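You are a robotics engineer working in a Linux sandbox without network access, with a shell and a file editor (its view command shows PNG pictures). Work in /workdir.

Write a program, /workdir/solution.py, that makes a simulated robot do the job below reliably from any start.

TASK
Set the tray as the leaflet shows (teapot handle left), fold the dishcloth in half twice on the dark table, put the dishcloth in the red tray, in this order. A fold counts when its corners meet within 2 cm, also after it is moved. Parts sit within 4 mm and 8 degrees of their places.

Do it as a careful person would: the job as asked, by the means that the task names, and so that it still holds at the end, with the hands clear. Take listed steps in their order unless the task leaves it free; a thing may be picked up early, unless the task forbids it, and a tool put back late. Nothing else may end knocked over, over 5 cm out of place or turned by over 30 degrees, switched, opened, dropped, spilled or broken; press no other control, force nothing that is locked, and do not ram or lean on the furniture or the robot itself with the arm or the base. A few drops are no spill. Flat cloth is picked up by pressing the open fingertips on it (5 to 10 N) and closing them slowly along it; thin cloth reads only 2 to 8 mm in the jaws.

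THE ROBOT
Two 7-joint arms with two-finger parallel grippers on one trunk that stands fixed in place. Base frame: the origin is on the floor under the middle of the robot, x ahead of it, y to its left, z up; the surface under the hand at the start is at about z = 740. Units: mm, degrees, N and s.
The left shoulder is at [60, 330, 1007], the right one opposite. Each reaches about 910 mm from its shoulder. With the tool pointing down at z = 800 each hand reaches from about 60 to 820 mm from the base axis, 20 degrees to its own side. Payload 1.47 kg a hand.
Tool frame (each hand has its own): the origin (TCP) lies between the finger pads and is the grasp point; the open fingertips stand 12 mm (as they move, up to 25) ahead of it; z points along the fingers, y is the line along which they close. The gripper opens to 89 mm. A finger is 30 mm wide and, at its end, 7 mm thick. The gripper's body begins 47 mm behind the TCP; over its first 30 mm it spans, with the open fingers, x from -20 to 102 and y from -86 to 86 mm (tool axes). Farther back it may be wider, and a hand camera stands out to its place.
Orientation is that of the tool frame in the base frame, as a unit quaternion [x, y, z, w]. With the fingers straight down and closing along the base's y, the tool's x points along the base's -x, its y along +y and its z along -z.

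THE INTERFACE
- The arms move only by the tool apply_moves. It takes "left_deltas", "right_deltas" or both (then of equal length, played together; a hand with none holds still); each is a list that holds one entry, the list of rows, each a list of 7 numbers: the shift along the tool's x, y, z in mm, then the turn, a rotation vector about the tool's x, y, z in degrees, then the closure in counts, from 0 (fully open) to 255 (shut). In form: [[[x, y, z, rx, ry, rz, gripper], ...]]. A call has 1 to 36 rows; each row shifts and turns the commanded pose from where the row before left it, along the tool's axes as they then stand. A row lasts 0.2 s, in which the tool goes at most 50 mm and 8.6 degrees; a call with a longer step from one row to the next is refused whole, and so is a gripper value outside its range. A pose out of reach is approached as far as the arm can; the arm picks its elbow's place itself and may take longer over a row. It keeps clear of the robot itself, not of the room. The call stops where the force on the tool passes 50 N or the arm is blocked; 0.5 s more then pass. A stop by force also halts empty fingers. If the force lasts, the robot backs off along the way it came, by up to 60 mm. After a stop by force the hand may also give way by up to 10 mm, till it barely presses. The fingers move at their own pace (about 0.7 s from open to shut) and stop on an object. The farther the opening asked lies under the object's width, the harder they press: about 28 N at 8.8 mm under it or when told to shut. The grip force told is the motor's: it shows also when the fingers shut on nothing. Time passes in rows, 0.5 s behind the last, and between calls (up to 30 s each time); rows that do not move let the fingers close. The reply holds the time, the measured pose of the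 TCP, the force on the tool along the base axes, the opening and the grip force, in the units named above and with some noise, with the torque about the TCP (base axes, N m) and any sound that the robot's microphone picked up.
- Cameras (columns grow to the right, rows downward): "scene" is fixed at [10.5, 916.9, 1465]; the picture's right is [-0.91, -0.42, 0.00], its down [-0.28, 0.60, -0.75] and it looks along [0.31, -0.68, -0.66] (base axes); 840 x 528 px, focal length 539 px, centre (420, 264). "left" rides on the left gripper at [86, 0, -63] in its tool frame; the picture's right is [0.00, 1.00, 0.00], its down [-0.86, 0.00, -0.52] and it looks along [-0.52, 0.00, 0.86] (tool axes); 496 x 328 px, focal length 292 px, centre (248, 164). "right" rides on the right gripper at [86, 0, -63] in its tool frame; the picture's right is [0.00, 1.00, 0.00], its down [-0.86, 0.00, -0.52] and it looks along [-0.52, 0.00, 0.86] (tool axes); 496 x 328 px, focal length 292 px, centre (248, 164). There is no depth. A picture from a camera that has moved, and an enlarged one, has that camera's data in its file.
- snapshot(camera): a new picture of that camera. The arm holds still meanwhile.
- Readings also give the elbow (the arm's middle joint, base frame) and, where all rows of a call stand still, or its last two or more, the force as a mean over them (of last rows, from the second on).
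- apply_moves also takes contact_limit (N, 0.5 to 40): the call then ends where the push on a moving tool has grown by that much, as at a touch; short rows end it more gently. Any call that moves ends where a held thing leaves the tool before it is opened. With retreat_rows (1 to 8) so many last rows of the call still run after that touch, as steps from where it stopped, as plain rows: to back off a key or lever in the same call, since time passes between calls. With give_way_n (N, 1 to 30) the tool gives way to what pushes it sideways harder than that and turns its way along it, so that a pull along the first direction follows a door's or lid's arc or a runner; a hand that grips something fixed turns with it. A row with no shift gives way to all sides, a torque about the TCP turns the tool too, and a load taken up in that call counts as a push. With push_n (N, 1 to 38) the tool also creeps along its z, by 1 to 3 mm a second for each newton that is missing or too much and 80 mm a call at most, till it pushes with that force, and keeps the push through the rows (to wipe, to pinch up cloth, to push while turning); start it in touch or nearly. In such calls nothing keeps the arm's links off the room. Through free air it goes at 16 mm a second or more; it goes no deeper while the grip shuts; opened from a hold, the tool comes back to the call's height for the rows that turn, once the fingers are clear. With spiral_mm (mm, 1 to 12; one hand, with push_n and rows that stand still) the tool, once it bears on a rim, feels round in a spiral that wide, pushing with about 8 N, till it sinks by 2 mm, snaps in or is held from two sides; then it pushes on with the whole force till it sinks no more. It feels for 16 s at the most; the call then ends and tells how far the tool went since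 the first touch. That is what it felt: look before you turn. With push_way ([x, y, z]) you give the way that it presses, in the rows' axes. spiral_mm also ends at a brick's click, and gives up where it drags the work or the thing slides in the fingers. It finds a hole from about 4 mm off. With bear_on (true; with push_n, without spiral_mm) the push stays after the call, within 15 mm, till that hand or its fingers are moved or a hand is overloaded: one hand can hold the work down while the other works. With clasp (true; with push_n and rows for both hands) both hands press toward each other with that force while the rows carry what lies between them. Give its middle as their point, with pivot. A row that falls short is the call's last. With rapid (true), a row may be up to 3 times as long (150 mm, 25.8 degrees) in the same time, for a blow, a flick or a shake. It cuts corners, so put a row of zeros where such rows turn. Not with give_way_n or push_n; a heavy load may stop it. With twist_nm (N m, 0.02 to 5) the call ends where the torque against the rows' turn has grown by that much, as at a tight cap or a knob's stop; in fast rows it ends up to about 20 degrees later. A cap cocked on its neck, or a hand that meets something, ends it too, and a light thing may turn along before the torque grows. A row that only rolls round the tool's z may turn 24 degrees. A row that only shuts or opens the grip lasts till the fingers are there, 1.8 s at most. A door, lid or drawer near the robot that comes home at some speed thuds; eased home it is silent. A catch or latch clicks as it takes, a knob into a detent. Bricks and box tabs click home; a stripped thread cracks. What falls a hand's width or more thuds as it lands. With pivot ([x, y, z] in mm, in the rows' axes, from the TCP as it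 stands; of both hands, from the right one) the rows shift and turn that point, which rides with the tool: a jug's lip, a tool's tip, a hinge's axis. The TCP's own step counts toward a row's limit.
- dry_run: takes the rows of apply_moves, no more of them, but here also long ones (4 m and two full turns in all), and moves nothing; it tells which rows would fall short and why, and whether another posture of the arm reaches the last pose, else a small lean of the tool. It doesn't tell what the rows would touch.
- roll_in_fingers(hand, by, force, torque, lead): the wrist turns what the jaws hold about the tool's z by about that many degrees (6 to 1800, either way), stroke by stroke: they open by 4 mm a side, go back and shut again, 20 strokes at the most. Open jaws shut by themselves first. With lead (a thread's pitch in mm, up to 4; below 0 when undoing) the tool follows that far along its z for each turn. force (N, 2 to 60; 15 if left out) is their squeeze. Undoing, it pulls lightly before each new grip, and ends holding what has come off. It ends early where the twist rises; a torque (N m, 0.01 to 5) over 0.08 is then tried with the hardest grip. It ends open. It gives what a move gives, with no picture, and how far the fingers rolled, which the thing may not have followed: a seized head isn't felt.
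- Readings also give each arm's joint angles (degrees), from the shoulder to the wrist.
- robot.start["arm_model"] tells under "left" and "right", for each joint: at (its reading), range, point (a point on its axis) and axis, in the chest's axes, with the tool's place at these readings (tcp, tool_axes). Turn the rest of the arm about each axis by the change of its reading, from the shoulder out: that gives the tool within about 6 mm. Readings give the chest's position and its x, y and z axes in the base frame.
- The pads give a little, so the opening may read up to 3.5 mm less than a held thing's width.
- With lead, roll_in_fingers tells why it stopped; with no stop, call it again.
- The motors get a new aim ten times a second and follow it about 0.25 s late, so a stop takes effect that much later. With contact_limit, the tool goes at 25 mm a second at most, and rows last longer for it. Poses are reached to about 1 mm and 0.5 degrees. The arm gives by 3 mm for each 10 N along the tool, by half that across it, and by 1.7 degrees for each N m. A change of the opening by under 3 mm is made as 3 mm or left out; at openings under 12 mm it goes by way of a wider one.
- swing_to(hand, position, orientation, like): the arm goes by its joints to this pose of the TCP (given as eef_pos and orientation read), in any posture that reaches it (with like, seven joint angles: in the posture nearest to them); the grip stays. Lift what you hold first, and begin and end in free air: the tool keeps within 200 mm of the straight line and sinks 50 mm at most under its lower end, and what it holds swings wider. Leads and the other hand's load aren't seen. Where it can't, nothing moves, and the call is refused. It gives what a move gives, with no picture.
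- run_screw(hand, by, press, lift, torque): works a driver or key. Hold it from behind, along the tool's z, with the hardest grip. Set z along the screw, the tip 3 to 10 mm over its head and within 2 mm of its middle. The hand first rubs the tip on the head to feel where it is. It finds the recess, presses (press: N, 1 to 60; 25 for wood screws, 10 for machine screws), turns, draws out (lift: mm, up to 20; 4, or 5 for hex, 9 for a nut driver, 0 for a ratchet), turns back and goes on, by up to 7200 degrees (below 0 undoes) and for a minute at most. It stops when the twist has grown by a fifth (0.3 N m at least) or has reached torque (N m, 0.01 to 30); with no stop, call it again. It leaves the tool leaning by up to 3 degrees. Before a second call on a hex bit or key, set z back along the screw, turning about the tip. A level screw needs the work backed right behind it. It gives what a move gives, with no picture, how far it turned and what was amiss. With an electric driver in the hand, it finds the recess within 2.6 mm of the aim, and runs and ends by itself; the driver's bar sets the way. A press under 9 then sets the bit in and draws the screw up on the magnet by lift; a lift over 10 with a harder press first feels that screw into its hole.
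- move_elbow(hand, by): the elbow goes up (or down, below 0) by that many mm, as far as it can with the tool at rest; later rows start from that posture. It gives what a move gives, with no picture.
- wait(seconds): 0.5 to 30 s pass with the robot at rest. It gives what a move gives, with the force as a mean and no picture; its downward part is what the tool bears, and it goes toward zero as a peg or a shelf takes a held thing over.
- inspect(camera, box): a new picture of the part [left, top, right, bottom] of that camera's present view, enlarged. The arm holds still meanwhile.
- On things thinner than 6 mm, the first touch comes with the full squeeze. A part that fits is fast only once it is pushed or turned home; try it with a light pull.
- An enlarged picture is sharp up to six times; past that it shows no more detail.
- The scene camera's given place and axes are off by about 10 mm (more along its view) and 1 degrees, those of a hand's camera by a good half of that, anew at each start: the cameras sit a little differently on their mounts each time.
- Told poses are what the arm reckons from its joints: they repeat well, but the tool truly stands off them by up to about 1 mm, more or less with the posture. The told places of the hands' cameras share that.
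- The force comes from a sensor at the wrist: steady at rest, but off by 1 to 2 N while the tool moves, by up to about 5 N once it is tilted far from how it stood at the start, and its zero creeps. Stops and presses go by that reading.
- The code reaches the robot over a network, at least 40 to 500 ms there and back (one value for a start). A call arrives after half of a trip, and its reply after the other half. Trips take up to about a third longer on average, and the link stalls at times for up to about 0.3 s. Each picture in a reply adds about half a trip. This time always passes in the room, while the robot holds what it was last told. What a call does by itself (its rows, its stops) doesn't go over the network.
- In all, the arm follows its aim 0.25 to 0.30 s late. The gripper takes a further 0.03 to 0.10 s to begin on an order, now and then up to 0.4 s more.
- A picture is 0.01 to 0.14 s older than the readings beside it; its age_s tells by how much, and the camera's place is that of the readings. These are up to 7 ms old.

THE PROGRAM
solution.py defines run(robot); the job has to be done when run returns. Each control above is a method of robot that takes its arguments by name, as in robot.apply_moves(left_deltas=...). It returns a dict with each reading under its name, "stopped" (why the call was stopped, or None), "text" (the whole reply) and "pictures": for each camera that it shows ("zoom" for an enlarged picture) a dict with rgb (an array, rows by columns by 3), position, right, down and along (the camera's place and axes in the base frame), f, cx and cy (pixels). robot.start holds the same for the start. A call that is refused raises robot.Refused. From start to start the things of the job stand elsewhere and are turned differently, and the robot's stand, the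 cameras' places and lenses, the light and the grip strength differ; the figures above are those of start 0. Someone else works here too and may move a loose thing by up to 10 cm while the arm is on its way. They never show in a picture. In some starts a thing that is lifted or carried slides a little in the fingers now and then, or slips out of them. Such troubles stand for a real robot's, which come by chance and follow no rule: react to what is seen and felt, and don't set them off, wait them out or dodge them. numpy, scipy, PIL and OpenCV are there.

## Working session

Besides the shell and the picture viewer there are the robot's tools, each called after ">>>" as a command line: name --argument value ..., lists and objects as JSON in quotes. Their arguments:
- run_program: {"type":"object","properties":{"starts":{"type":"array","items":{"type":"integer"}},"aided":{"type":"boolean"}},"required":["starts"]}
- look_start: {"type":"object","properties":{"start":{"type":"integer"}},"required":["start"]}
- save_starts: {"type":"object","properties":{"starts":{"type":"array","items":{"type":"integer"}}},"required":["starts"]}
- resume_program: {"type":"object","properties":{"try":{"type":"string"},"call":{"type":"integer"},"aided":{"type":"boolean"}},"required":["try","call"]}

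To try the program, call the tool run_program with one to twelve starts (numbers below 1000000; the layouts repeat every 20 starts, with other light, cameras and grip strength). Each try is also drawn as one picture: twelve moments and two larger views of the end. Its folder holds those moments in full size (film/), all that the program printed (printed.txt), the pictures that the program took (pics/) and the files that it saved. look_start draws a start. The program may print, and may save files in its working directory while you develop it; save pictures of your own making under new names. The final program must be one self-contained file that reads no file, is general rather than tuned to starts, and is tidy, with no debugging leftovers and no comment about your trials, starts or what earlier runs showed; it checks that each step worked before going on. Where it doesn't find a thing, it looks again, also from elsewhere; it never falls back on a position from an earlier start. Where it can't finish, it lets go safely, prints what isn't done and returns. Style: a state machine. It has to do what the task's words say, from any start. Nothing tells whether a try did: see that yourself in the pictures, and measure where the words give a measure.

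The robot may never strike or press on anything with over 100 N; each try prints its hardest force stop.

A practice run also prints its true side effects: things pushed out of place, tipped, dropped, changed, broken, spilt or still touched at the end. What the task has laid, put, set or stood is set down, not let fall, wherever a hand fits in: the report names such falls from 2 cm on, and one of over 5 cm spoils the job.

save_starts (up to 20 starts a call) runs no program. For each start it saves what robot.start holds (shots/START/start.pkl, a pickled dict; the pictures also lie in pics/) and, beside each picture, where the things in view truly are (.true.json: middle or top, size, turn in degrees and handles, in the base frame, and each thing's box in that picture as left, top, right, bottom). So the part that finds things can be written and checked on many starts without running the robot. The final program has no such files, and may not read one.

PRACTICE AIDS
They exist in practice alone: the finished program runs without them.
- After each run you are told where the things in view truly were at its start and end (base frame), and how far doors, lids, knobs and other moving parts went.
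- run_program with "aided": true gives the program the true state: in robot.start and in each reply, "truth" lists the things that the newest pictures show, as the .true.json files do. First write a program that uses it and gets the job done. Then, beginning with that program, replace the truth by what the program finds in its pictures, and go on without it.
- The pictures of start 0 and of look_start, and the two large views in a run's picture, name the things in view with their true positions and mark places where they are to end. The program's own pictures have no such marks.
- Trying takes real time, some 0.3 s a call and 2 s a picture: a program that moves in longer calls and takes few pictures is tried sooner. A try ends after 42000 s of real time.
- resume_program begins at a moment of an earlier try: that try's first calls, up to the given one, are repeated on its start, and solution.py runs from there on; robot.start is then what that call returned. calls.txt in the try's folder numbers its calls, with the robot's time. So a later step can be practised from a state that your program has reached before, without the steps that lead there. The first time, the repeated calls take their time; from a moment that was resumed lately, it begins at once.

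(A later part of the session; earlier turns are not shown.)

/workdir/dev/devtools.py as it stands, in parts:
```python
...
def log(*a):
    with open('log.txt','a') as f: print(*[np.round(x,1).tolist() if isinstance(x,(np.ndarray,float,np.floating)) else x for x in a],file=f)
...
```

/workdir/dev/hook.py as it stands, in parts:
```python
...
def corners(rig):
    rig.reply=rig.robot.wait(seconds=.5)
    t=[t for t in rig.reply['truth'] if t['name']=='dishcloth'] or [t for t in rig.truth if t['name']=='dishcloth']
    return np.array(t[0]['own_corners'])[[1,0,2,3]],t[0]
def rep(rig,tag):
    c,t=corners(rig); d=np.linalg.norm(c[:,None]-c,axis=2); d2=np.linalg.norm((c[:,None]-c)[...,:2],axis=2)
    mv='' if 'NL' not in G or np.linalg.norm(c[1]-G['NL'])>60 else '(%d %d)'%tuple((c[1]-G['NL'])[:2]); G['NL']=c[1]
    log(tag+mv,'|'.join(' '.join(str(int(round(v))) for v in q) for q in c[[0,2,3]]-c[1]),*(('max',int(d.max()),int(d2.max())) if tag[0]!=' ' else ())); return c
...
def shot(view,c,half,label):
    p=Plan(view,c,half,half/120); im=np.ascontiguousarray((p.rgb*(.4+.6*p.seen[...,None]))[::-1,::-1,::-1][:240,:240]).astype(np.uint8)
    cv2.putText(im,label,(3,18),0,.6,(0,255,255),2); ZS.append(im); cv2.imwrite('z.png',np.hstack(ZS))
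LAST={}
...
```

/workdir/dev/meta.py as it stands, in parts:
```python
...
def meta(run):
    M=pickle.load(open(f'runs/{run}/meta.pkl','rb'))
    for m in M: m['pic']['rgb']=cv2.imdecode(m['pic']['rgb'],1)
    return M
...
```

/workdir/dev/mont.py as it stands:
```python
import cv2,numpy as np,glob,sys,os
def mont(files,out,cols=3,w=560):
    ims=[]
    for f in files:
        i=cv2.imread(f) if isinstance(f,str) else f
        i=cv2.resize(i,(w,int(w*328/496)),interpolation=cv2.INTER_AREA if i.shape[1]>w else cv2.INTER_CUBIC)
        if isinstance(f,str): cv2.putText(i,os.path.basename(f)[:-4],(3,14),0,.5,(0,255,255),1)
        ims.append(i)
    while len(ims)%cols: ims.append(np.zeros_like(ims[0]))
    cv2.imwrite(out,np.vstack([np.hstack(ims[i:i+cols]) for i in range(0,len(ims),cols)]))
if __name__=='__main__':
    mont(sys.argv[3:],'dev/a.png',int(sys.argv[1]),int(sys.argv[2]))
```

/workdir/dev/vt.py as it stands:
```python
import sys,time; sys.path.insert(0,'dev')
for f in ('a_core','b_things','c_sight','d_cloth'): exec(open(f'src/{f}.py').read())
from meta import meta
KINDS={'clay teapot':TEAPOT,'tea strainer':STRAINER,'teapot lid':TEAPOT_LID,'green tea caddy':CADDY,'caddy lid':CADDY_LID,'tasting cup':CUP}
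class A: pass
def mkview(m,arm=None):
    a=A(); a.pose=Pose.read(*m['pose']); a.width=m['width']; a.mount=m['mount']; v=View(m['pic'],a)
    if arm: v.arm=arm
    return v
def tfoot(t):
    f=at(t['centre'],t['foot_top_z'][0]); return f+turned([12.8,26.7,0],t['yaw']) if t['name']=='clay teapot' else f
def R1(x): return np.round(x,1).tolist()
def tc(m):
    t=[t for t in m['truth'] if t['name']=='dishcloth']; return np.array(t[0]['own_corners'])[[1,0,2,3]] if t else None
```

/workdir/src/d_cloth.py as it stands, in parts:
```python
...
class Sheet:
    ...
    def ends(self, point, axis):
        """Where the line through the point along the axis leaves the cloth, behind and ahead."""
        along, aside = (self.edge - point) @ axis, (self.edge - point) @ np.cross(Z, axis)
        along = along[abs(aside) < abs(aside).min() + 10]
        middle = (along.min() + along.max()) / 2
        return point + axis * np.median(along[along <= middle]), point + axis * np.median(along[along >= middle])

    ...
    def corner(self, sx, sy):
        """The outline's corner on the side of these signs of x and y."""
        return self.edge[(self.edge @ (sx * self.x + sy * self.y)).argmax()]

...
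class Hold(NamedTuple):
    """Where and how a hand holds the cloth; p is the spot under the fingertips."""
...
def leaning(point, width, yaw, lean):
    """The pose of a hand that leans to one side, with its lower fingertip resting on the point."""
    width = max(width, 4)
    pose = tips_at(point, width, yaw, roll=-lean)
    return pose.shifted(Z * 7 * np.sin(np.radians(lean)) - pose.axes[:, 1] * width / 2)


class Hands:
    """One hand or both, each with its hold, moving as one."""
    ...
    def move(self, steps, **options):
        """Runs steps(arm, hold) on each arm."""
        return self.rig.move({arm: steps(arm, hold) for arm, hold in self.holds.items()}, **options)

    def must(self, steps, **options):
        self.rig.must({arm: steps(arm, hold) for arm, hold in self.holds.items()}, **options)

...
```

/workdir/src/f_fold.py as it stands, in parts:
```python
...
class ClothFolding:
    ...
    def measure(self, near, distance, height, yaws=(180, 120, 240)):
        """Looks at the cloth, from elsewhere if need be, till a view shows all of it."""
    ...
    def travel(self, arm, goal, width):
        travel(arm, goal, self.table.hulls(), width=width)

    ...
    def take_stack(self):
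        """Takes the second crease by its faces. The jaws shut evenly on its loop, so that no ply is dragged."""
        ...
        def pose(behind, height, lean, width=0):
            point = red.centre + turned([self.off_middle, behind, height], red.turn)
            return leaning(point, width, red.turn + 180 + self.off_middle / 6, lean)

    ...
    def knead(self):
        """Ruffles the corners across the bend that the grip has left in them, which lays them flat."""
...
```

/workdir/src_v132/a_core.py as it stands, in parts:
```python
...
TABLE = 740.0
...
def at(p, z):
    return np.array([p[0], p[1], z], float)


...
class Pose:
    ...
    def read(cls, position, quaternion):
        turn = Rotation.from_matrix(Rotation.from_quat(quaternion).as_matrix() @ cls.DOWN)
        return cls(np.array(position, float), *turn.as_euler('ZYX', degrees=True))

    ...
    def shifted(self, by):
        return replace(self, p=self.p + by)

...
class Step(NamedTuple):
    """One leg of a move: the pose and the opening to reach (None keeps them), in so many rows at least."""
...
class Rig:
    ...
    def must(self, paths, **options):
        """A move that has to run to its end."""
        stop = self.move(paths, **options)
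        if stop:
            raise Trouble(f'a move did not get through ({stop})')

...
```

```bash
cd /workdir; cat dev/crt.py; cat > dev/bk.py <<'E'
import glob,re,sys
rows=[]
for d in sorted(glob.glob('/workdir/runs/*')):
    n=int(d.split('/')[-1][:3])
    if n<int(sys.argv[1]): continue
    try: L=open(d+'/log.txt').read().split('\n')
    except: continue
    st=bw=None
    for l in L:
        if l.startswith('STACK'): st=re.sub(r'STACK(\(.*?\))? ','',l)
        if l.startswith(' bw'): bw=float(l.split()[1])
        if l.startswith('_TRAY') and st and bw: rows.append((bw,d.split('/')[-1].replace('start',''),st,re.sub(r'_TRAY(\(.*?\))? ','',l)))
for r in sorted(rows): print(r[0],r[1],r[2].replace('max','m'),'>',r[3].replace('max','m'))
E
python3 dev/bk.py 120
```

```text
import glob,re,sys
R=[]
for f in sorted(glob.glob('runs/*/log.txt')):
    n=int(f[5:8])
    if n<int(sys.argv[1]): continue
    s=open(f).read().replace('.0 ',' ').replace('.0\n','\n').replace(',','')
    cr=re.findall(r'\n cr (.*)',s); e1=re.findall(r'e1 \[(.*?)\]',s); w=re.findall(r'\n w (\S+ \S+)',s); dn=re.findall(r'down(?:\((.*?)\))? (.*)',s)
    a=re.findall(r'STACK(?:\(.*?\))? (.*?) max (\d+)',s); b=re.findall(r'_TRAY(?:\(.*?\))? (.*?) max (\d+)',s); bw=re.findall(r'bw (\S+)',s)
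    if cr and a: R.append((max(int(a[-1][1]),int(b[-1][1]) if b else 0),f'{f[5:8]}_{f[14:-8]} e1 {e1[-1] if e1 else ""} w {w[-1] if w else ""} cr {cr[-1]} > {a[-1][0]} m {a[-1][1]} bw {bw[-1] if bw else ""} {b[-1][1] if b else ""}'))
for r in sorted(R): print(r[1])
2.3 134_190 4 13 12|13 3 13|8 -5 -2 m 23 18 > 4 24 4|5 0 5|9 -1 -2 m 26 25
2.4 132_191 7 14 4|11 3 6|8 -10 -1 m 24 24 > 7 19 2|6 -5 4|7 -3 -2 m 24 24
2.4 132_197 21 5 6|13 0 4|7 -10 -2 m 22 21 > 11 -3 9|0 -15 6|7 -6 -2 m 16 16
2.4 144_90 12 -1 9|14 -18 9|10 -2 -2 m 24 22 > 12 -2 4|8 -17 7|9 -5 -2 m 20 18
2.4 145_30 4 11 8|8 -3 5|11 -2 -1 m 17 14 > 3 1 18|-5 -19 5|9 -4 -2 m 25 21
2.7 132_190 12 7 14|6 -13 11|23 9 0 m 29 27 > 17 5 14|4 -15 7|22 7 0 m 29 28
2.8 134_197 30 8 11|14 1 12|9 -9 -2 m 32 31 > 27 18 10|10 -3 10|9 -4 -1 m 33 32
2.8 145_22 1 0 15|-2 -11 13|13 -1 0 m 22 18 > 3 2 13|2 -13 6|12 -2 -1 m 17 15
2.8 145_33 1 3 13|-4 -14 7|12 0 -1 m 22 21 > 8 1 7|2 -15 4|11 -2 -2 m 17 17
2.9 134_56 2 -3 8|7 -12 6|7 -5 -2 m 15 13 > 2 -3 6|2 -15 6|5 -7 -2 m 16 15
3.1 144_75 -2 -5 4|-2 -16 5|12 -1 -1 m 21 20 > 0 -6 6|0 -16 6|10 -4 -2 m 17 16
3.2 132_194 4 -2 8|9 -11 6|8 -6 -2 m 15 14 > 5 -3 7|9 -12 6|7 -6 -2 m 16 15
3.2 132_198 8 -3 7|14 -9 7|11 -3 -2 m 18 16 > 8 -4 5|7 -12 7|9 -5 -2 m 15 13
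3.3 144_71 -2 2 8|2 -8 7|12 -3 -1 m 17 14 > -2 -3 5|2 -15 6|12 -3 -2 m 17 15
3.5 134_58 8 -3 6|14 -8 7|9 -3 -2 m 17 16 > 8 -3 5|10 -10 5|8 -6 -2 m 15 14
3.6 132_188 2 0 7|9 -13 8|10 -4 -2 m 17 15 > 4 -3 7|10 -14 7|9 -5 -2 m 18 17
3.6 132_196 4 -3 7|10 -12 7|11 -2 -2 m 17 15 > 5 -4 7|7 -13 7|10 -5 -2 m 16 14
3.6 134_57 13 4 9|10 -10 11|20 -6 0 m 20 20 > 14 -3 6|12 -14 8|17 -6 -1 m 20 18
3.6 144_66 -2 -2 7|2 -12 6|13 -2 -2 m 17 15 > 1 -4 7|4 -16 7|10 -5 -2 m 17 16
3.6 145_20 0 1 7|3 -12 8|12 -2 -2 m 16 13 > 1 -4 5|2 -16 7|11 -3 -2 m 18 16
3.7 132_189 1 -6 8|7 -11 7|11 -4 -2 m 14 13 > 2 -6 8|8 -11 7|9 -7 -2 m 15 13
3.8 144_59 -5 -5 6|7 -10 7|11 -3 -2 m 18 16 > -1 -6 6|6 -13 6|10 -5 -2 m 15 14
3.8 144_77 11 -3 4|9 -11 5|14 -3 -1 m 15 14 > 8 -4 5|8 -11 8|11 -5 -2 m 15 13
3.9 132_199 7 0 2|6 -11 5|11 -2 -2 m 13 12 > 6 -3 6|6 -12 7|9 -4 -2 m 15 13
4.0 132_193 6 -5 7|10 -11 7|13 -2 -2 m 16 14 > 6 -4 7|9 -10 7|11 -5 -2 m 15 13
4.0 144_97 2 -5 8|4 -14 10|13 -3 -1 m 17 14 > 2 -5 8|1 -13 6|8 -6 -2 m 14 13
4.0 145_36 3 -1 6|4 -10 7|11 -2 -2 m 13 11 > 3 -3 4|3 -15 4|9 -4 -2 m 15 15
4.1 132_192 5 4 9|8 -8 8|14 -1 0 m 14 14 > 8 -2 6|7 -12 5|12 -4 -2 m 14 13
4.1 134_162 1 -6 8|6 -9 9|10 -3 -2 m 14 10 > 4 -4 7|7 -8 8|9 -5 -2 m 13 10
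4.1 145_23 2 3 9|6 -6 8|13 -1 -1 m 15 13 > 4 -3 7|7 -12 6|10 -5 -2 m 15 13
4.4 144_70 13 3 9|15 -7 11|11 -3 -1 m 19 16 > 15 -1 3|14 -10 2|8 -8 -2 m 17 17
4.4 145_24 2 -4 9|6 -10 8|11 -2 -1 m 14 11 > 3 -4 7|8 -12 7|9 -5 -2 m 16 14
4.4 145_37 -6 -6 7|-8 -15 9|14 -3 -1 m 26 25 > -4 -9 5|-6 -18 6|11 -5 -2 m 22 21
4.5 134_191 19 1 8|20 -2 8|10 -7 -2 m 21 20 > 14 1 3|15 -5 5|8 -6 -2 m 16 15
4.7 145_34 8 3 6|9 -2 7|11 -5 -2 m 12 12 > 12 -3 3|11 -8 5|8 -7 -1 m 14 13
4.9 132_195 3 0 8|7 -10 8|9 -4 -2 m 14 12 > 4 -4 8|3 -14 8|8 -7 -2 m 16 14
6.5 134_170 9 15 9|2 -3 5|10 -4 -2 m 21 19 > 7 3 6|4 -12 3|10 -2 -2 m 15 15
6.8 145_26 18 22 2|15 10 4|8 -1 -2 m 28 28 > 13 5 4|9 -6 6|8 -3 -2 m 14 13
```

```bash
cd /workdir; grep -h "TROUBLE carry\|TROUBLE set_down" runs/*/log.txt | wc -l; grep -l "^TEA" runs/*/log.txt | wc -l; for f in $(grep -l "TROUBLE carry\|TROUBLE set_down" runs/*/log.txt); do if ! grep -q "^TEA" $f; then echo $f; grep TROUBLE $f | sed 's/a move did not get through//; s/(left hand).*tool; t\?h\?//' | cut -c9-130 | head -2; fi; done; ls runs/145_start25/pics | sed -n '50,62p'; ls runs/145_start32/pics | sed -n '50,58p'
```

```text
24
116
runs/062_start139/log.txt
carry  (stopped in row 16  70 pic 13 55.6 88.7 [-0.2, -0.8, -0.0, -1, 0]
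survey the teapot was not found 139 pic 28 88.7 88.7 [-159.0, -0.1, 49.0, -3, 40]
runs/089_start158/log.txt
carry  (stopped in row 7  62 pic 11 58.1 88.8 [-0.2, 0.5, -0.0, -1, 0]
survey the teapot was not found 138 pic 26 88.8 88.8 [-11.3, -18.2, 70.0, 9, 55]
runs/145_start25/log.txt
carry  (stopped in row 17  273 pic 54 36.8 88.8 [0.6, -1.2, -0.0, 0]
survey the cup was not found 336 pic 69 88.8 88.8 [134.6, 11.8, 9.0, 88]
runs/145_start32/log.txt
carry  (stopped in row 9  222 pic 36 40.9 88.7 [1.0, 0.3, 0.0, 0]
check the caddy lid is not where it was set 323 pic 55 59.9 88.7 [4.6, -2.0, 3.0, 19]
065_left.png
069_left.json
069_left.png
073_left.json
073_left.png
076_left.json
076_left.png
084_left.json
084_left.png
087_left.json
087_left.png
091_left.json
091_left.png
073_left.png
080_left.json
080_left.png
083_left.json
083_left.png
085_left.json
085_left.png
088_left.json
088_left.png
```

```bash
cd /workdir; cat dev/devtools.py | cut -c1-260; sed -n '80,140p' dev/hook.py | cut -c1-260; cat dev/lab.py; sed -n '1,218p' src/c_sight.py
```

```text
import pickle
META=[]
def log(*a):
    with open('log.txt','a') as f: print(*[np.round(x,1).tolist() if isinstance(x,(np.ndarray,float,np.floating)) else x for x in a],file=f)
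TRUTH={}
_look=Arm.look
def look(self,label=''):
    r=self.rig.robot.snapshot(camera=self.name); p=dict(r['pictures'][self.name]); v=View(p,self)
    p['rgb']=cv2.imencode('.png',np.asarray(p['rgb'],np.uint8))[1]
    import inspect as I
    META.append(dict(label=label or I.stack()[1].function,pic=p,truth=r.get('truth'),pose=(self.reading('eef_pos'),self.reading('orientation')),width=self.width,arm=self.name,mount=self.mount.copy(),t=r.get('time_s')))
    self.rig.truth=r.get('truth')
    return v
Arm.look=look
def dump(): pickle.dump(META,open('meta.pkl','wb'))
_move=Rig.move
def move(self,paths,*a,**k):
    s=_move(self,paths,*a,**k)
    if s and 'left the tool' not in s and ('contact_limit' not in k or 'short' in s): log('STOP',self.reply['time_s'],s[:120],[(m.name,m.pose.p.round().tolist(),np.round(m.reading('joint angles')).tolist()) for m in paths],[l[:150] for l in self.reply['text'].
    for l in self.reply['text'].split('\n'):
        if 'sound' in l.lower() or 'thud' in l or 'click' in l: log('SOUND',self.reply['time_s'],l[:100])
    return s
Rig.move=move
                shot(LAST['right'],job.sheet.centre,200,n)
                if n in('check_stack','check_in_tray'): after(job,n)
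            raise
        except Exception: log(traceback.format_exc()[-700:]); raise
        try: after(job,n)
        except Exception: log('HOOK',traceback.format_exc()[-400:])
        return r
    setattr(cls,n,g)
import inspect as _I
for cls in (TraySetting,ClothFolding):
    for n,f in list(vars(cls).items()):
        if _I.isfunction(f) and len(_I.signature(f).parameters)==1 and 'return self.' in _I.getsource(f) and n not in('is_neat','seat','stagger'): hook(cls,n)
_run=run
def run(robot):
    par=PARS[int(robot.start['pictures']['scene']['position'][0]*10)%len(PARS)]; globals().update(par)
    if len(PARS)>1: log('PAR',*par.values())
    try: _run(robot)
    except Exception: pass
    finally: dump()
import sys; sys.path.insert(0,'dev')
from meta import *
# lab.py cols width label arm index runs...
ims=[]
for r in sys.argv[6:]:
    M=[(k,m) for k,m in enumerate(meta(r.replace('_','_start'))) if m['label'].startswith(sys.argv[3]) and m['arm'][0] in sys.argv[4]]
    for i in eval('['+sys.argv[5]+']'):
        k,m=M[i]; im=m['pic']['rgb'][:,:,::-1].copy(); cv2.putText(im,f"{r} {k}",(3,18),0,.7,(0,255,255),2); ims.append(im)
mont(ims,'dev/a.png',int(sys.argv[1]),int(sys.argv[2]))


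# ---------------------------------------------------------------- finding outlines

def shade(rgb, tone):
    return np.log(rgb + 12) @ tone


class Slopes:
    """The ways in which a tone rises across a plan, whatever the contrast."""

    def __init__(self, plan, tone, faint=0.02):
        self.plan = plan
        slopes = np.array(np.gradient(plan.blur(shade(plan.rgb, tone), 0.8 * plan.scale), plan.scale), np.float32)
        self.ways = slopes / np.sqrt((slopes ** 2).sum(0) + faint ** 2) * plan.seen

    def match(self, points, rises):
        """For each cell, how well the tone rises along these ways at these offsets from it: 1 at best."""
        cells = np.rint(points[:, :2] / self.plan.scale).astype(int)
        half = abs(cells).max()
        total = 0
        for ways, rise in zip(self.ways, rises.T):
            kernel = np.zeros((2 * half + 1,) * 2, np.float32)
            np.add.at(kernel, tuple((cells + half).T), rise / len(points))
            total = total + cv2.filter2D(ways, -1, kernel, borderType=cv2.BORDER_CONSTANT)
        return total

    def best(self, points, rises, turns, reach=None):
        """The score, place and turn with which an outline fits best, within reach of the plan's middle."""
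        fits, margin = [], 0 if reach is None else int(len(self.plan.seen) / 2 - reach / self.plan.scale)
        for turn in turns:
            score = self.match(turned(points, turn), turned(rises, turn))
            score = score[margin:len(score) - margin, margin:len(score) - margin]
            cell = np.add(np.unravel_index(score.argmax(), score.shape), margin)
            fits.append((score.max(), self.plan.place(cell), turn))
        return max(fits, key=lambda fit: fit[0])


def rectangle(half):
    """Points round a rectangle, and the ways into it."""
    sides = [(sign * half[k] * axis + np.arange(3 - half[1 - k], half[1 - k], 3)[:, None] * other, -sign * axis)
             for k, (axis, other) in enumerate(((X, Y), (Y, X))) for sign in (1, -1)]
    return np.vstack([p for p, _ in sides]), np.vstack([np.tile(n, (len(p), 1)) for p, n in sides])


def circles(rim, count=72):
    """For points round a rim's edges: the radius, the way outward, and the sign of the edge."""
    radius, sign = np.repeat(np.array(rim.edges), count, axis=0).T
    return radius, np.tile(way(np.arange(count) * 360 / count), (len(rim.edges), 1)), sign


def trace(view, points, rises, tone, reach):
    """Seeks an edge near each point, along the way in which the tone rises. Returns its pixels and steepness."""
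    pixel = float(np.linalg.norm(points.mean(0) - view.told_place)) / view.f
    steps = np.arange(-reach - 2 * pixel, reach + 2 * pixel, pixel / 5)
    rgb, seen = view.colours(points[:, None] + rises[:, None] * steps[:, None])
    slope = gaussian_filter1d((rgb / (rgb.mean(1, keepdims=True) + 12)) @ tone, 3, axis=1, order=1) * 5
    peaks = (slope >= np.roll(slope, 1, 1)) & (slope >= np.roll(slope, -1, 1)) & (abs(steps) <= reach)
    best = (slope * peaks * (1 - 0.5 * (steps / reach) ** 2)).argmax(1)
    steepness = np.where(seen.all(1), (slope * peaks)[np.arange(len(points)), best], np.nan)
    return view.project(points + rises * steps[best, None]), steepness


class Fit(NamedTuple):
    """A measured rim: the foot below it, its axis, and the shares of it that were in sight and that fitted."""
    foot: np.ndarray
    axis: np.ndarray
    seen: float
    support: float

    @property
    def good(self):
        return self.seen > 0.55 and self.support > 0.48


def fit_rim(view, rim, foot, reach=4.0, loose=False):
    """Measures a rim near the given foot. A loose thing may also have sunk or tilted."""
    radius, outward, sign = circles(rim)
    place, _ = view.camera()
    start = foot + Z * rim.height
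    pixel = float(np.linalg.norm(start - place)) / view.f
    stiffness = np.array([0, 0, 0.05, 0.1, 0.1] if loose else [0, 0, 1e3, 1e3, 1e3])

    def frame(state):
        return start + state[:3], Rotation.from_rotvec([*state[3:], 0], degrees=True)

    def offsets(state, pixels, radii):
        centre, tilt = frame(state)
        rays, axis = view.onto(pixels, TABLE) - place, tilt.apply(Z)
        return np.linalg.norm(place + rays * ((centre - place) @ axis / (rays @ axis))[:, None] - centre, axis=1) - radii

    state = np.zeros(5)
    for band in (reach, reach / 2, 2 * pixel, 2 * pixel):
        centre, tilt = frame(state)
        pixels, steep = trace(view, centre + tilt.apply(outward * radius[:, None]), tilt.apply(outward * sign[:, None]),
                              rim.tone, max(band, 2 * pixel))
        good = np.nan_to_num(steep) > 0.025
        if good.sum() < 15:
            return Fit(foot, Z, np.isfinite(steep).mean(), 0.0)
        state = least_squares(lambda v: np.r_[offsets(v, pixels[good], radius[good]), v * stiffness], state,
                              loss='cauchy', f_scale=max(band / 4, pixel / 2), x_scale='jac').x
    centre, tilt = frame(state)
    fitted = (abs(offsets(state, pixels[good], radius[good])) < max(1.2 * pixel, 0.7)).sum()
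    return Fit(centre - tilt.apply(Z) * rim.height, tilt.apply(Z), np.isfinite(steep).mean(), fitted / np.isfinite(steep).sum())


# ---------------------------------------------------------------- seeing the tea things

def colour_of(view, centre, radius):
    rgb, _ = view.colours((centre + radius * way(np.arange(0, 360, 10)))[None])
    red, green, blue = np.median(rgb[0], axis=0) + 4
    if green > 1.1 * red and green > 1.05 * blue:
        return 'green'
    return 'red' if red > 1.25 * green else 'white' if blue > 0.72 * red else 'brown'


def handle_heading(view, foot):
    """The turn at which the teapot's handle and spout stand out red from their sides, and how clearly (up to 1)."""
    angles = np.arange(360.0)
    score = 0
    for offset, weight, stations in ((0, 1.0, [(r, 37 + 0.3 * (r - 42), 9.5) for r in range(54, 89, 4)]),
                                     (-90, 0.5, [(r, 57 - 1.1 * (68 - r), 7.5) for r in range(54, 66, 3)])):
        for radius, height, half in stations:
            aside = np.array([-half - 3, -half + 3, half - 3, half + 3])
            rgb, seen = view.colours(foot + Z * height + (radius * way(angles + offset))[:, None]
                                     + aside[:, None] * way(angles + offset + 90)[:, None])
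            red = np.where(seen, shade(rgb, RED - GREEN), np.nan)
            steps = np.tanh(np.array([red[:, 1] - red[:, 0], red[:, 2] - red[:, 3]]) / 0.2)
            score = score + weight * np.nansum(steps, axis=0)
    score = gaussian_filter1d(score, 2.5, mode='wrap')
    return float(wrap(angles[score.argmax()])), float(min(score.max() / 9, 1))


class Sighting(NamedTuple):
    part: Part
    score: float


def sight_part(view, kind, foot, reach=2.5):
    """The part of this kind that stands within reach of the foot, or None."""
    fit = fit_rim(view, kind.rim, foot, reach)
    if not fit.good or colour_of(view, fit.foot + Z * kind.rim.height, kind.rim.face) != kind.colour:
        return None
    turn, clear = handle_heading(view, fit.foot) if kind is TEAPOT else (0.0, 1.0)
    return Sighting(Part(kind, fit.foot, turn), fit.support * (fit.seen * clear) ** 0.5) if clear > 0.4 else None


def find_parts(view, kind, near, half):
    """The parts of this kind that stand within half of near, whose height is that of their feet. The best is first."""
    plan = Plan(view, near + Z * kind.rim.height, half + 35, 1.5)
    radius, outward, sign = circles(kind.rim)
    score = Slopes(plan, kind.rim.tone).match(outward * (radius - 0.7 * sign)[:, None], outward * sign[:, None])
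    cells = sorted(plan.peaks(score, 0.35, 15), key=lambda c: -score[tuple(c)])
    centres = [c for c in map(plan.place, cells) if colour_of(view, c, kind.rim.face) == kind.colour]
    sightings = [sight_part(view, kind, at(centre, near[2])) for centre in centres[:12]]
    return distinct([s for s in sightings if s and apart(s.part.foot, near) < half])


def distinct(sightings):
    """The sightings, the best first, without those that overlap a better one."""
    kept = []
    for sighting in sorted(sightings, key=lambda s: -s.score):
        if all(apart(sighting.part.foot, other.part.foot) > 40 for other in kept):
            kept.append(sighting)
    return kept


def ring_rim(index):
    radius = RINGS[index, 2]
    return Rim(0, ((radius - 1.7, 1), (radius + 1.7, -1)), (RED + GREEN) / 2, radius)


def see_rings(view, tray, free):
    """The centres of those free rings that show clearly in their places, by their index."""
    fits = {k: fit_rim(view, ring_rim(k), tray.ring(k), 2.5) for k in free}
    return {k: fit.foot for k, fit in fits.items() if fit.seen > 0.8 and fit.support > 0.75}


def tray_through(rings, tray):
    """The tray that has its rings nearest to these centres."""
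    def misfit(v):
        return np.concatenate([(Tray(at(v, TABLE), v[2]).ring(k) - centre)[:2] for k, centre in rings]
                              + [[0.2 * (v[2] - tray.turn)]])

    x, y, turn = least_squares(misfit, [*tray.centre[:2], tray.turn], loss='soft_l1', f_scale=0.5).x
    return Tray(at([x, y], TABLE), turn)


def fit_tray(view, tray, free, ends=(0,)):
    """The tray near this one whose free rings fit the view best. It seems raised or sunk if the camera sits amiss."""
    edges = {k: circles(ring_rim(k)) for k in free}
    points = np.vstack([at(RINGS[k], 0) + out * radius[:, None] for k, (radius, out, _) in edges.items()])
    rises = np.vstack([out * sign[:, None] for _, out, sign in edges.values()])
    turns = [wrap(tray.turn + end + k) for end in ends for k in range(-3, 4)]
    lifts = [0] if view.arm.calibrated else np.arange(-24, 25, 4)
    plans = [Plan(view, at(tray.centre, RING_TOP + lift), 170) for lift in lifts]
    _, centre, turn = max((Slopes(plan, ring_rim(0).tone).best(points, rises, turns, 30) for plan in plans),
                          key=lambda fit: fit[0])
    return Tray(centre - Z * (RING_TOP - TABLE), turn)


def find_tray(view, near):
    """The bamboo tray as its outline shows it, which doesn't tell its ends apart; or None."""
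    slopes = Slopes(Plan(view, at(near, TABLE + 16), 420, 3.0), GREEN - BLUE)
    score, centre, turn = slopes.best(*rectangle(TRAY_HALF), range(-90, 90, 3))
    return Tray(at(centre, TABLE), turn) if score > 0.4 else None


def find_leaflet(view, tray):
    """The leaflet, found by its foot: the long edge beyond the tray at which dark table meets white; or None."""
    foot = np.arange(-208, 209, 3)[:, None] * Y
    plan = Plan(view, at(tray.centre + 200 * X, TABLE + 2), 400, 3.0)
    slopes, light = Slopes(plan, BLUE, faint=0.04), plan.blur(shade(plan.rgb, BLUE), 3)
    slopes.ways *= np.roll(light, -4, 0) - np.roll(light, 4, 0) > 0.4
    first, last = (plan.cell(tray.centre + beyond * X)[0] for beyond in (50, 310))
    slopes.ways[:, :first] = slopes.ways[:, last:] = 0
    score, centre, turn = slopes.best(foot, np.tile(X, (len(foot), 1)), np.arange(-30, 31, 1.5))
    return Leaflet(at(centre, TABLE), turn) if score > 0.65 else None
```

View /workdir/runs/145_start25/film.png

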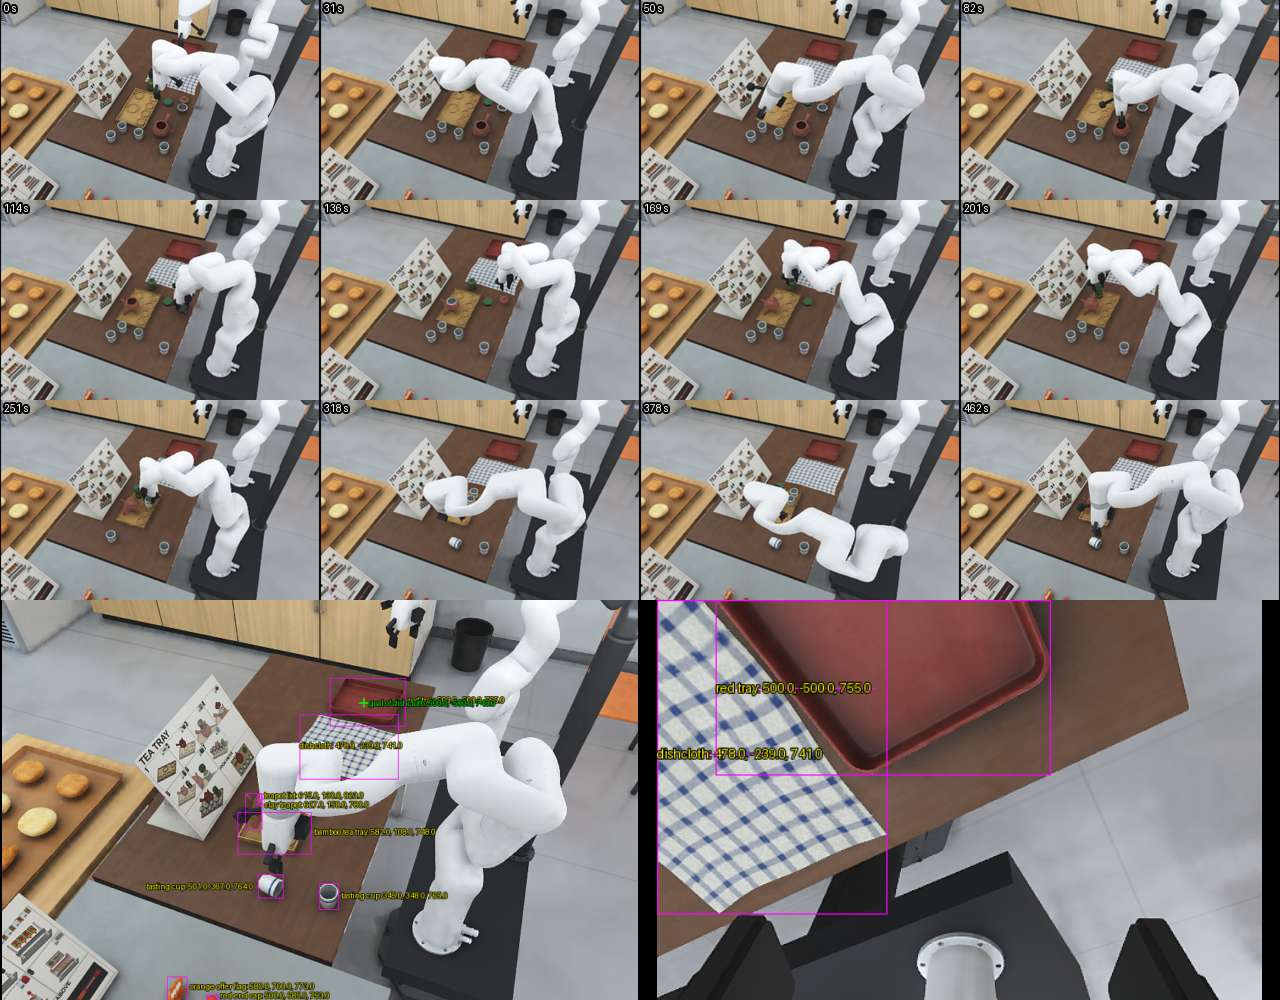

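```bash
cd /workdir; cat dev/meta.py; cat > /tmp/a.py <<'E'
import sys; sys.path.insert(0,'dev')
from meta import *
M=meta('145_start25'); last=None
for k,m in enumerate(M):
    T=[t for t in m['truth'] or [] if t['name']=='bamboo tea tray']
    C=[(np.round(t['centre']).tolist(),t.get('tilt')) for t in m['truth'] or [] if t['name']=='tasting cup' and t.get('tilt',0)>3]
    s=(np.round(T[0]['centre']).tolist() if T else last and last[0],C or (last and last[1]))
    if s!=last: print(k,m['label'],m['t'],s)
    last=s
print([t for t in M[60]['truth'] if t['name']=='tasting cup' and t.get('tilt',0)>3])
M=meta('145_start32')
for k in range(50,57): print(k,M[k]['label'],M[k]['width'],[(np.round(t['centre']).tolist(),t.get('tilt')) for t in M[k]['truth'] if t['name']=='caddy lid'])
mont([M[k]['pic']['rgb'][:,:,::-1] for k in (53,54,55)]+[meta('145_start25')[k]['pic']['rgb'][:,:,::-1] for k in (53,54,61)],'dev/a.png',3,496)
E
python3 /tmp/a.py; grep -n "left the tool" runs/145_start25/calls.txt | cut -c1-300
```

```text
import sys,pickle,cv2,numpy as np; sys.path.insert(0,'dev')
from mont import mont
def meta(run):
    M=pickle.load(open(f'runs/{run}/meta.pkl','rb'))
    for m in M: m['pic']['rgb']=cv2.imdecode(m['pic']['rgb'],1)
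    return M
if __name__=='__main__':
    M=meta(sys.argv[1]); ims=[]
    for i in eval(sys.argv[4]):
        im=M[i]['pic']['rgb'][:,:,::-1].copy(); cv2.putText(im,f"{i} {M[i]['label']}",(3,16),0,.6,(0,255,255),1); ims.append(im)
    mont(ims,'dev/a.png',int(sys.argv[2]),int(sys.argv[3]))
0 look_at None (None, None)
1 look_at None ([585.0, 125.0, 748.0], None)
54 look_at None ([585.0, 125.0, 748.0], [([501.0, 367.0, 764.0], 88)])
55 look_at None ([582.0, 108.0, 748.0], [([501.0, 367.0, 764.0], 88)])
[{'name': 'tasting cup', 'centre': [501.0, 367.0, 764.0], 'size': [49.0, 48.0, 50.0], 'yaw': 82.0, 'tilt': 88, 'foot_top_z': [731.0, 797.0]}]
50 approach 68.0 [([402.0, 143.0, 760.0], 25)]
51 grip 68.0 [([402.0, 143.0, 760.0], 25)]
52 __init__ 51.1 [([402.0, 144.0, 760.0], 26)]
53 carry 51.1 [([520.0, 189.0, 848.0], 25)]
54 check 59.9 [([520.0, 189.0, 822.0], 19)]
55 look_at 88.7 [([520.0, 189.0, 822.0], 19)]
56 look_at 88.7 [([520.0, 189.0, 822.0], 19)]
```

View /workdir/dev/a.png

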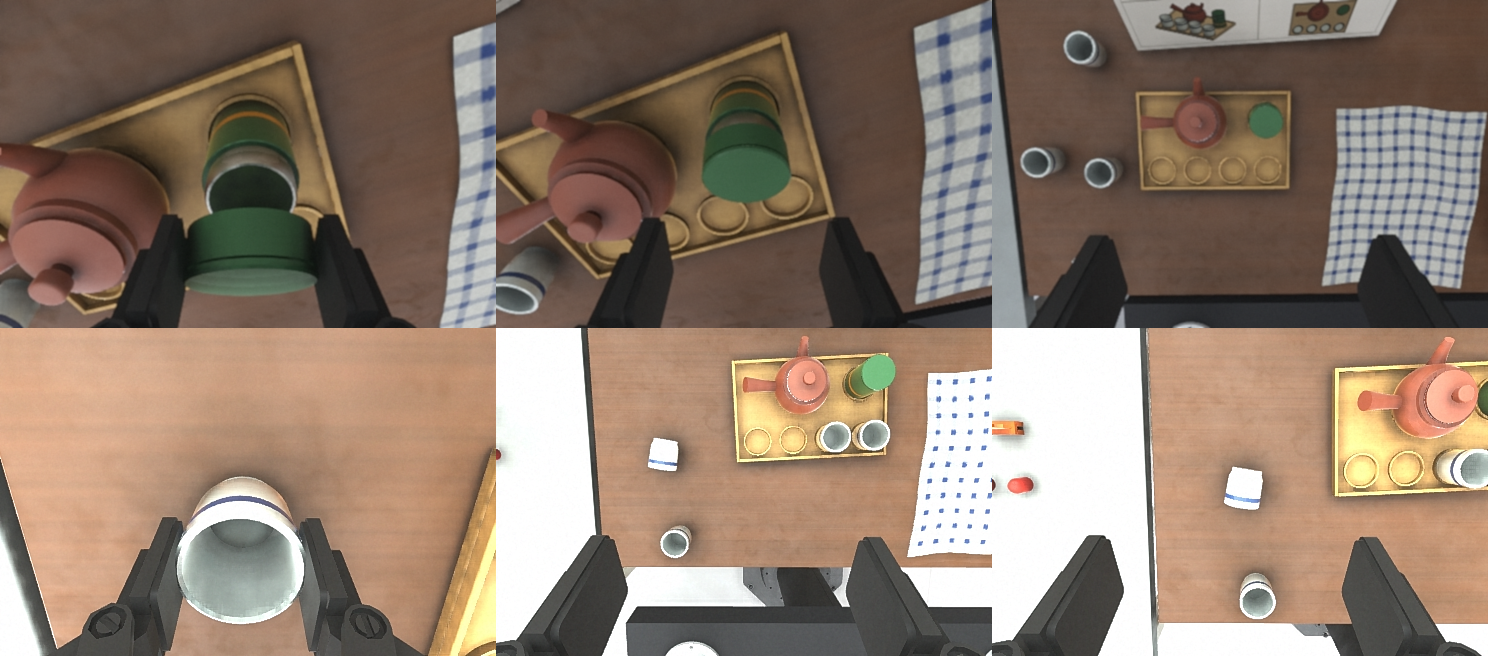

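```bash
cd /workdir; cat dev/mk2.py dev/yy.sh; echo ----; cat dev/y0.py | cut -c1-240; echo ----; cat dev/y1.py | cut -c1-240
```

```text
# data for resuming just before turn_over (call A) or before take_edge (call B), keyed by the right camera's focal length
exec(open('dev/vt.py').read())
import os
D=eval(open('dev/rd2.txt').read()) if os.path.exists('dev/rd2.txt') else {}
for r in sys.argv[1:]:
    d=r.replace('_','_start'); M=meta(d); C=[k for k,m in enumerate(M) if m['label'].startswith('confirm') and m['arm']=='right']; i=C[0]-1
    t0=[k for k,m in enumerate(M) if m['label']=='turn_over'][0]; j=[k for k in C if k<t0][-1]-1
    S=[int(l.split()[0]) for l in open(f'runs/{d}/calls.txt') if 'snapshot' in l]
    s=find_sheet(mkview(M[i]),tc(M[i]).mean(0)); s2=find_sheet(mkview(M[j]),tc(M[j]).mean(0)+[85,0,0],743); T={t['name']:t for m in M for t in m['truth']}
    pk=lambda s:(s.edge[::2].round(1).tolist(),s.squares.round(1).tolist())
    D[r]=dict(key=[[t,*m['pose'][0]] for t,m in zip([float(l.split()[1]) for l in open(f'runs/{d}/calls.txt') if 'snapshot' in l],M)],mount={m['arm']:m['mount'].tolist() for m in M},flat=pk(s),dbl=pk(s2),tray=T['bamboo tea tray']['centre'],leaf=[(t['centre'],t['yaw']+90) for m in M for t in m['truth'] if 'leaflet' in t['name']][0])
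    print(r,M[i]['pic']['f'],'flat',S[i],'double',S[j],'held',S[t0-1],'stack',S[[k for k,m in enumerate(M) if k>t0 and m['label']!='turn_over'][0]])
open('dev/rd2.txt','w').write(repr(D))
cd /workdir; (cat src/[a-g]_*.py dev/devtools.py dev/pars.py dev/hook.py dev/y0.py dev/y1.py; printf "RD="; cat dev/rd2.txt; echo; echo "def exp(rig):"; echo "    job=job_of(rig); L,R=rig.left,rig.right; $1") > solution.py; python3 -c "import solution"
----
def job_of(rig):
    now=[[rig.reply['time_s']-1,*a.pose.p] for a in (rig.left,rig.right)]; ds=[d for d in RD.values() if cdist(now,d['key']).min()<1.5]; assert len(ds)==1,len(ds); d=ds[0]; t=Table(); t.tray=Tray(at(d['tray'],TABLE)); t.leaflet=Leaflet(at(d
    t.red_tray=RedTray(t.tray.centre+[-85,-625,0],0); job=ClothFolding(rig,t,None)
    for a in (rig.left,rig.right): a.mount=np.array(d['mount'][a.name]); a.calibrated=True
    job.flat,job.sheet=[Sheet(*map(np.array,d[k]),True) for k in('flat','dbl')]; job.folds=1
    return job
def held(job):
    rig=job.rig; s=job.sheet; L,R=rig.left,rig.right; L.asked=R.asked=0
    job.hands=Hands(rig,{a:Hold(at(a.pose.to_base([0,0,24.8]),TABLE)-s.y*45,s.turn+k,p) for a,k,p in ((R,180,-14),(L,0,0))}); rep(rig,' held'); return job.hands
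def go(state,until=None):
    job=state.__self__; n=0
    while state and state.__name__!=until and n<3:
        try: state=state()
        except Trouble as e: state=e.remedy or job.recover; n+=1
def top(rig,label):
    R=rig.right; c,t=corners(rig); t=at(t['centre'],749); R.move(R.pose.raised_to(max(R.pose.p[2],840)),Step(R.vantage(t,330,180),89),hold=2); v=R.look(); shot(v,t,G.get('half',125),label); return find_sheet(v,t,749)
def trace(rig,look=()):
    f=Rig.move
    def g(self,paths,*a,**k):
        s=f(self,paths,*a,**k)
        if min(a.pose.p[2] for a in paths)<TABLE+110:
            rep(self,' %s%d'%(G['state'][:2],min(a.pose.p[2] for a in paths)-TABLE-25)); [a.look(G['state']) for a in look]
        return s
    Rig.move=g
def run(robot):
    import traceback
    rig=Rig(robot); rig.truth=[]; rig.reply=robot.wait(seconds=.5)
    for a in (rig.left,rig.right): a.asked=a.width
    try: exp(rig)
    except Exception: log(traceback.format_exc()[-250:])
    finally: dump()
----
def gam(rig,tag):
    c,_=corners(rig); u=c[2]+c[3]-c[0]-c[1]; v=c[1]+c[3]-c[0]-c[2]; G.setdefault('c0',c); log(tag,heading(u),heading(v)-heading(u)-90,(c-G['c0'])[:,:2].round().astype(int).ravel().tolist()); return c
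def tug(job,by,F=10,w=50):
    rig=job.rig; R=rig.right; c,_=corners(rig); h=Hold(c[0]+[38,38,0],225); H=Hands(rig,{R:h})
    job.travel(R,h.pose(40,w),w); H.must(lambda a,h:[h.pose(4,w)],pace=8,hold=1); H.press(F,5)
    H.move(lambda a,h:[a.pose.shifted(way(218)*by)],pace=3,hold=1,push_n=F,bear_on=True); H.rise(40); gam(rig,'tug%d'%by)
_os=EdgeGrip.outer_share
def os2(self,arm,u):
    s=_os(self,arm,u); log(' sh%d'%(100*s),*([arm.pose.p] if not self.plies else [])); return s
EdgeGrip.outer_share=os2
```

```bash
cd /workdir; python3 dev/mk2.py 145_37 144_90 144_70 145_33 145_26 145_30 134_197 134_191 134_190 2>&1 | tail -9; cat >> dev/y1.py <<'E'
def hang(job,H=135,top_lean=0,end=(15,6)):
    rig=job.rig; arm=rig.right
    job.measure(job.sheet.centre,330,9); rep(rig,'S'); shot(LAST['right'],job.sheet.centre,125,'S')
    job.take_stack(); s=job.sheet; crease=at(s.ends(s.centre,s.y)[0],TABLE)
    P=lambda d,h,lean,w=0: leaning(crease+s.y*d+Z*h,w,s.turn+180,lean)
    arm.must(P(30,H*.45,30),P(75,H,top_lean),pace=12,hold=5); rep(rig,' up'); rig.robot.snapshot(camera='scene')
    arm.must(P(25,H*.7,top_lean),P(-10,H*.35,15),P(-25,20,15),pace=12,hold=1)
    arm.move(P(-30,end[1],end[0]),pace=5,contact_limit=8); rep(rig,' dn')
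    arm.move(Step(arm.pose.shifted(P(0,0,15,25).p-P(0,0,15).p),25,3),P(-43,34,15,25),P(-50,80,10,25),pace=6,hold=1)
    rep(rig,'L')
    s=job.measure(s.centre-s.y*50,330,9); shot(LAST['right'],s.centre,125,'L')
    hold=Hold(at(s.corner(-1,1)+s.x*38-s.y*28,TABLE),s.turn+90); job.travel(arm,hold.pose(50,44),44); Hands(rig,{arm:hold}).knead(); rep(rig,'K')
def stack(job):
    job.sheet.centre=at(corners(job.rig)[1]['centre'],749)
E
sh dev/yy.sh "stack(job); hang(job)"
```

```text
145_37 292.1 flat 321 double 335 held 349 stack 383
144_90 292.1 flat 232 double 246 held 260 stack 288
144_70 292.1 flat 205 double 219 held 235 stack 266
145_33 292.1 flat 244 double 258 held 272 stack 303
145_26 292.1 flat 241 double 255 held 268 stack 302
145_30 292.1 flat 211 double 225 held 240 stack 277
134_197 292.1 flat 226 double 275 held 288 stack 316
134_191 292.1 flat 201 double 215 held 231 stack 265
134_190 292.1 flat 203 double 217 held 231 stack 259
```

>>> resume_program --try "145_start37" --call 383 --aided true

```text
start 37: the program ran to its end; ended at 780 s after 28 calls; force stops 0; side effects: none; picture: runs/146_start37/film.png
truly, at the start (base frame, mm): clay teapot middle [321.0, 373.0, 772.0], turned 178.0 degrees; tea strainer middle [252.0, 240.0, 758.0], turned 30.0 degrees; teapot lid middle [259.0, 61.0, 756.0], turned 88.0 degrees; green tea caddy middle [300.0, 145.0, 775.0], turned 61.0 degrees; caddy lid middle [342.0, 68.0, 750.0], turned 90.0 degrees; tasting cup middle [366.0, 505.0, 765.0], turned -35.0 degrees; tasting cup middle [478.0, 514.0, 765.0], turned -155.0 degrees; tasting cup middle [460.0, 422.0, 765.0], turned -156.0 degrees; tasting cup middle [706.0, 375.0, 765.0], turned 77.0 degrees; dishcloth middle [437.0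, -130.0, 741.0], its own corners [[260.0, 12.0, 741.0], [261.0, -261.0, 741.0], [605.0, -265.0, 741.0], [603.0, 9.0, 742.0]], 100% lying open; dark table top [530.0, 0.0, 740.0], turned -90.0 degrees; towel basket top [400.0, -400.0, 745.0], turned -90.0 degrees; bamboo tea tray middle [485.0, 225.0, 748.0], turned -90.0 degrees; tea tray leaflet middle [718.0, 90.0, 873.0], turned -96.0 degrees
truly, at the end (base frame, mm): clay teapot middle [532.0, 271.0, 780.0], turned -180.0 degrees; tea strainer middle [520.0, 244.0, 796.0], turned -12.0 degrees; teapot lid middle [521.0, 245.0, 823.0], turned 167.0 degrees; green tea caddy middle [526.0, 137.0, 783.0], turned 41.0 degrees; caddy lid middle [526.0, 137.0, 814.0], turned 102.0 degrees; tasting cup middle [434.0, 194.0, 773.0], turned -164.0 degrees; tasting cup middle [433.0, 258.0, 773.0], turned 134.0 degrees; tasting cup middle [434.0, 129.0, 773.0], turned 164.0 degrees; tasting cup middle [433.0, 322.0, 773.0], turned 66.0 degrees; dishcloth middle [383.0, -92.0, 746.0], its own corners [[303.0, -21.0, 741.0], [302.0, -24.0, 746.0], [299.0, -31.0, 746.0], [331.0, -58.0, 741.0]], 26% lying open; dark table top [530.0, 0.0, 740.0], turned -90.0 degrees; bamboo tea tray middle [485.0, 225.0, 748.0], turned -90.0 degrees; red tray middle [400.0, -400.0, 755.0], turned -90.0 degrees; tea tray leaflet middle [716.0, 90.0, 873.0], turned -97.0 degrees
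```

>>> resume_program --try "134_start191" --call 265 --aided true

```text
start 191: the program ran to its end; ended at 520 s after 28 calls; force stops 0; side effects: none; picture: runs/147_start191/film.png
truly, at the start (base frame, mm): clay teapot middle [415.0, 356.0, 772.0], turned -3.0 degrees; tea strainer middle [331.0, 190.0, 758.0], turned 95.0 degrees; teapot lid middle [345.0, 109.0, 756.0], turned 84.0 degrees; green tea caddy middle [442.0, 223.0, 775.0], turned 100.0 degrees; caddy lid middle [576.0, 94.0, 750.0], turned 160.0 degrees; tasting cup middle [613.0, 477.0, 765.0], turned -10.0 degrees; tasting cup middle [518.0, 539.0, 765.0], turned 152.0 degrees; tasting cup middle [681.0, 586.0, 765.0], turned -40.0 degrees; tasting cup middle [411.0, 516.0, 765.0], turned 85.0 degrees; dishcloth middle [469.0, -90.0, 741.0], its own corners [[296.0, 56.0, 741.0], [292.0, -218.0, 741.0], [634.0, -228.0, 741.0], [638.0, 45.0, 742.0]], 100% lying open; dark table top [630.0, 50.0, 740.0], turned -90.0 degrees; towel basket top [500.0, -350.0, 745.0], turned -90.0 degrees; bamboo tea tray middle [585.0, 275.0, 748.0], turned -90.0 degrees; red tray middle [500.0, -350.0, 755.0], turned -90.0 degrees
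truly, at the end (base frame, mm): clay teapot middle [631.0, 321.0, 780.0], turned 180.0 degrees; teapot lid middle [620.0, 295.0, 823.0], turned 124.0 degrees; green tea caddy middle [626.0, 187.0, 783.0], turned 79.0 degrees; caddy lid middle [627.0, 187.0, 816.0], turned -132.0 degrees; tasting cup middle [533.0, 179.0, 773.0], turned -40.0 degrees; tasting cup middle [533.0, 242.0, 773.0], turned 32.0 degrees; tasting cup middle [533.0, 372.0, 773.0], turned 30.0 degrees; tasting cup middle [532.0, 308.0, 773.0], turned -176.0 degrees; dishcloth middle [423.0, -41.0, 747.0], its own corners [[335.0, 15.0, 742.0], [353.0, 32.0, 745.0], [348.0, 30.0, 745.0], [343.0, 6.0, 741.0]], 28% lying open; dark table top [630.0, 50.0, 740.0], turned -90.0 degrees; bamboo tea tray middle [585.0, 275.0, 748.0], turned -90.0 degrees; red tray middle [500.0, -350.0, 755.0], turned -90.0 degrees
```

```bash
cd /workdir; cat runs/146*/log.txt runs/147*/log.txt; python3 dev/zs.py 146; cat dev/zs.py
```

```text
S -6 -6 7|-8 -15 9|14 -3 -1 max 26 25
 bw 4.4
 up(4 -48) -1 0 4|-3 -2 14|19 -29 0
 dn(-1 0) -1 -4 6|-2 -10 5|30 -35 0
L(0 1) -1 -4 6|-2 -11 6|30 -36 0 max 46 46
K(7 1) -1 -3 5|-4 -10 5|28 -37 0 max 46 46
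S 19 1 8|20 -2 8|10 -7 -2 max 21 20
 bw 4.5
 up 15 34 9|15 36 13|9 -7 9
 dn(-5 5) 22 13 5|17 12 7|10 -11 -1
L(1 1) 21 14 5|17 15 7|9 -12 0 max 29 28
K(12 0) 18 17 3|13 15 3|8 -9 -1 max 28 27
import sys,cv2,glob,numpy as np
ims=[cv2.imread(f) for r in sys.argv[1:] for f in sorted(glob.glob(f'runs/{r}*/z.png'))]; W=max(i.shape[1] for i in ims)
im=np.vstack([np.pad(i,((0,0),(0,W-i.shape[1]),(0,0))) for i in ims]); f=min(.8,1200/W)
cv2.imwrite('dev/a.png',cv2.resize(im,None,fx=f,fy=f,interpolation=cv2.INTER_AREA))
```

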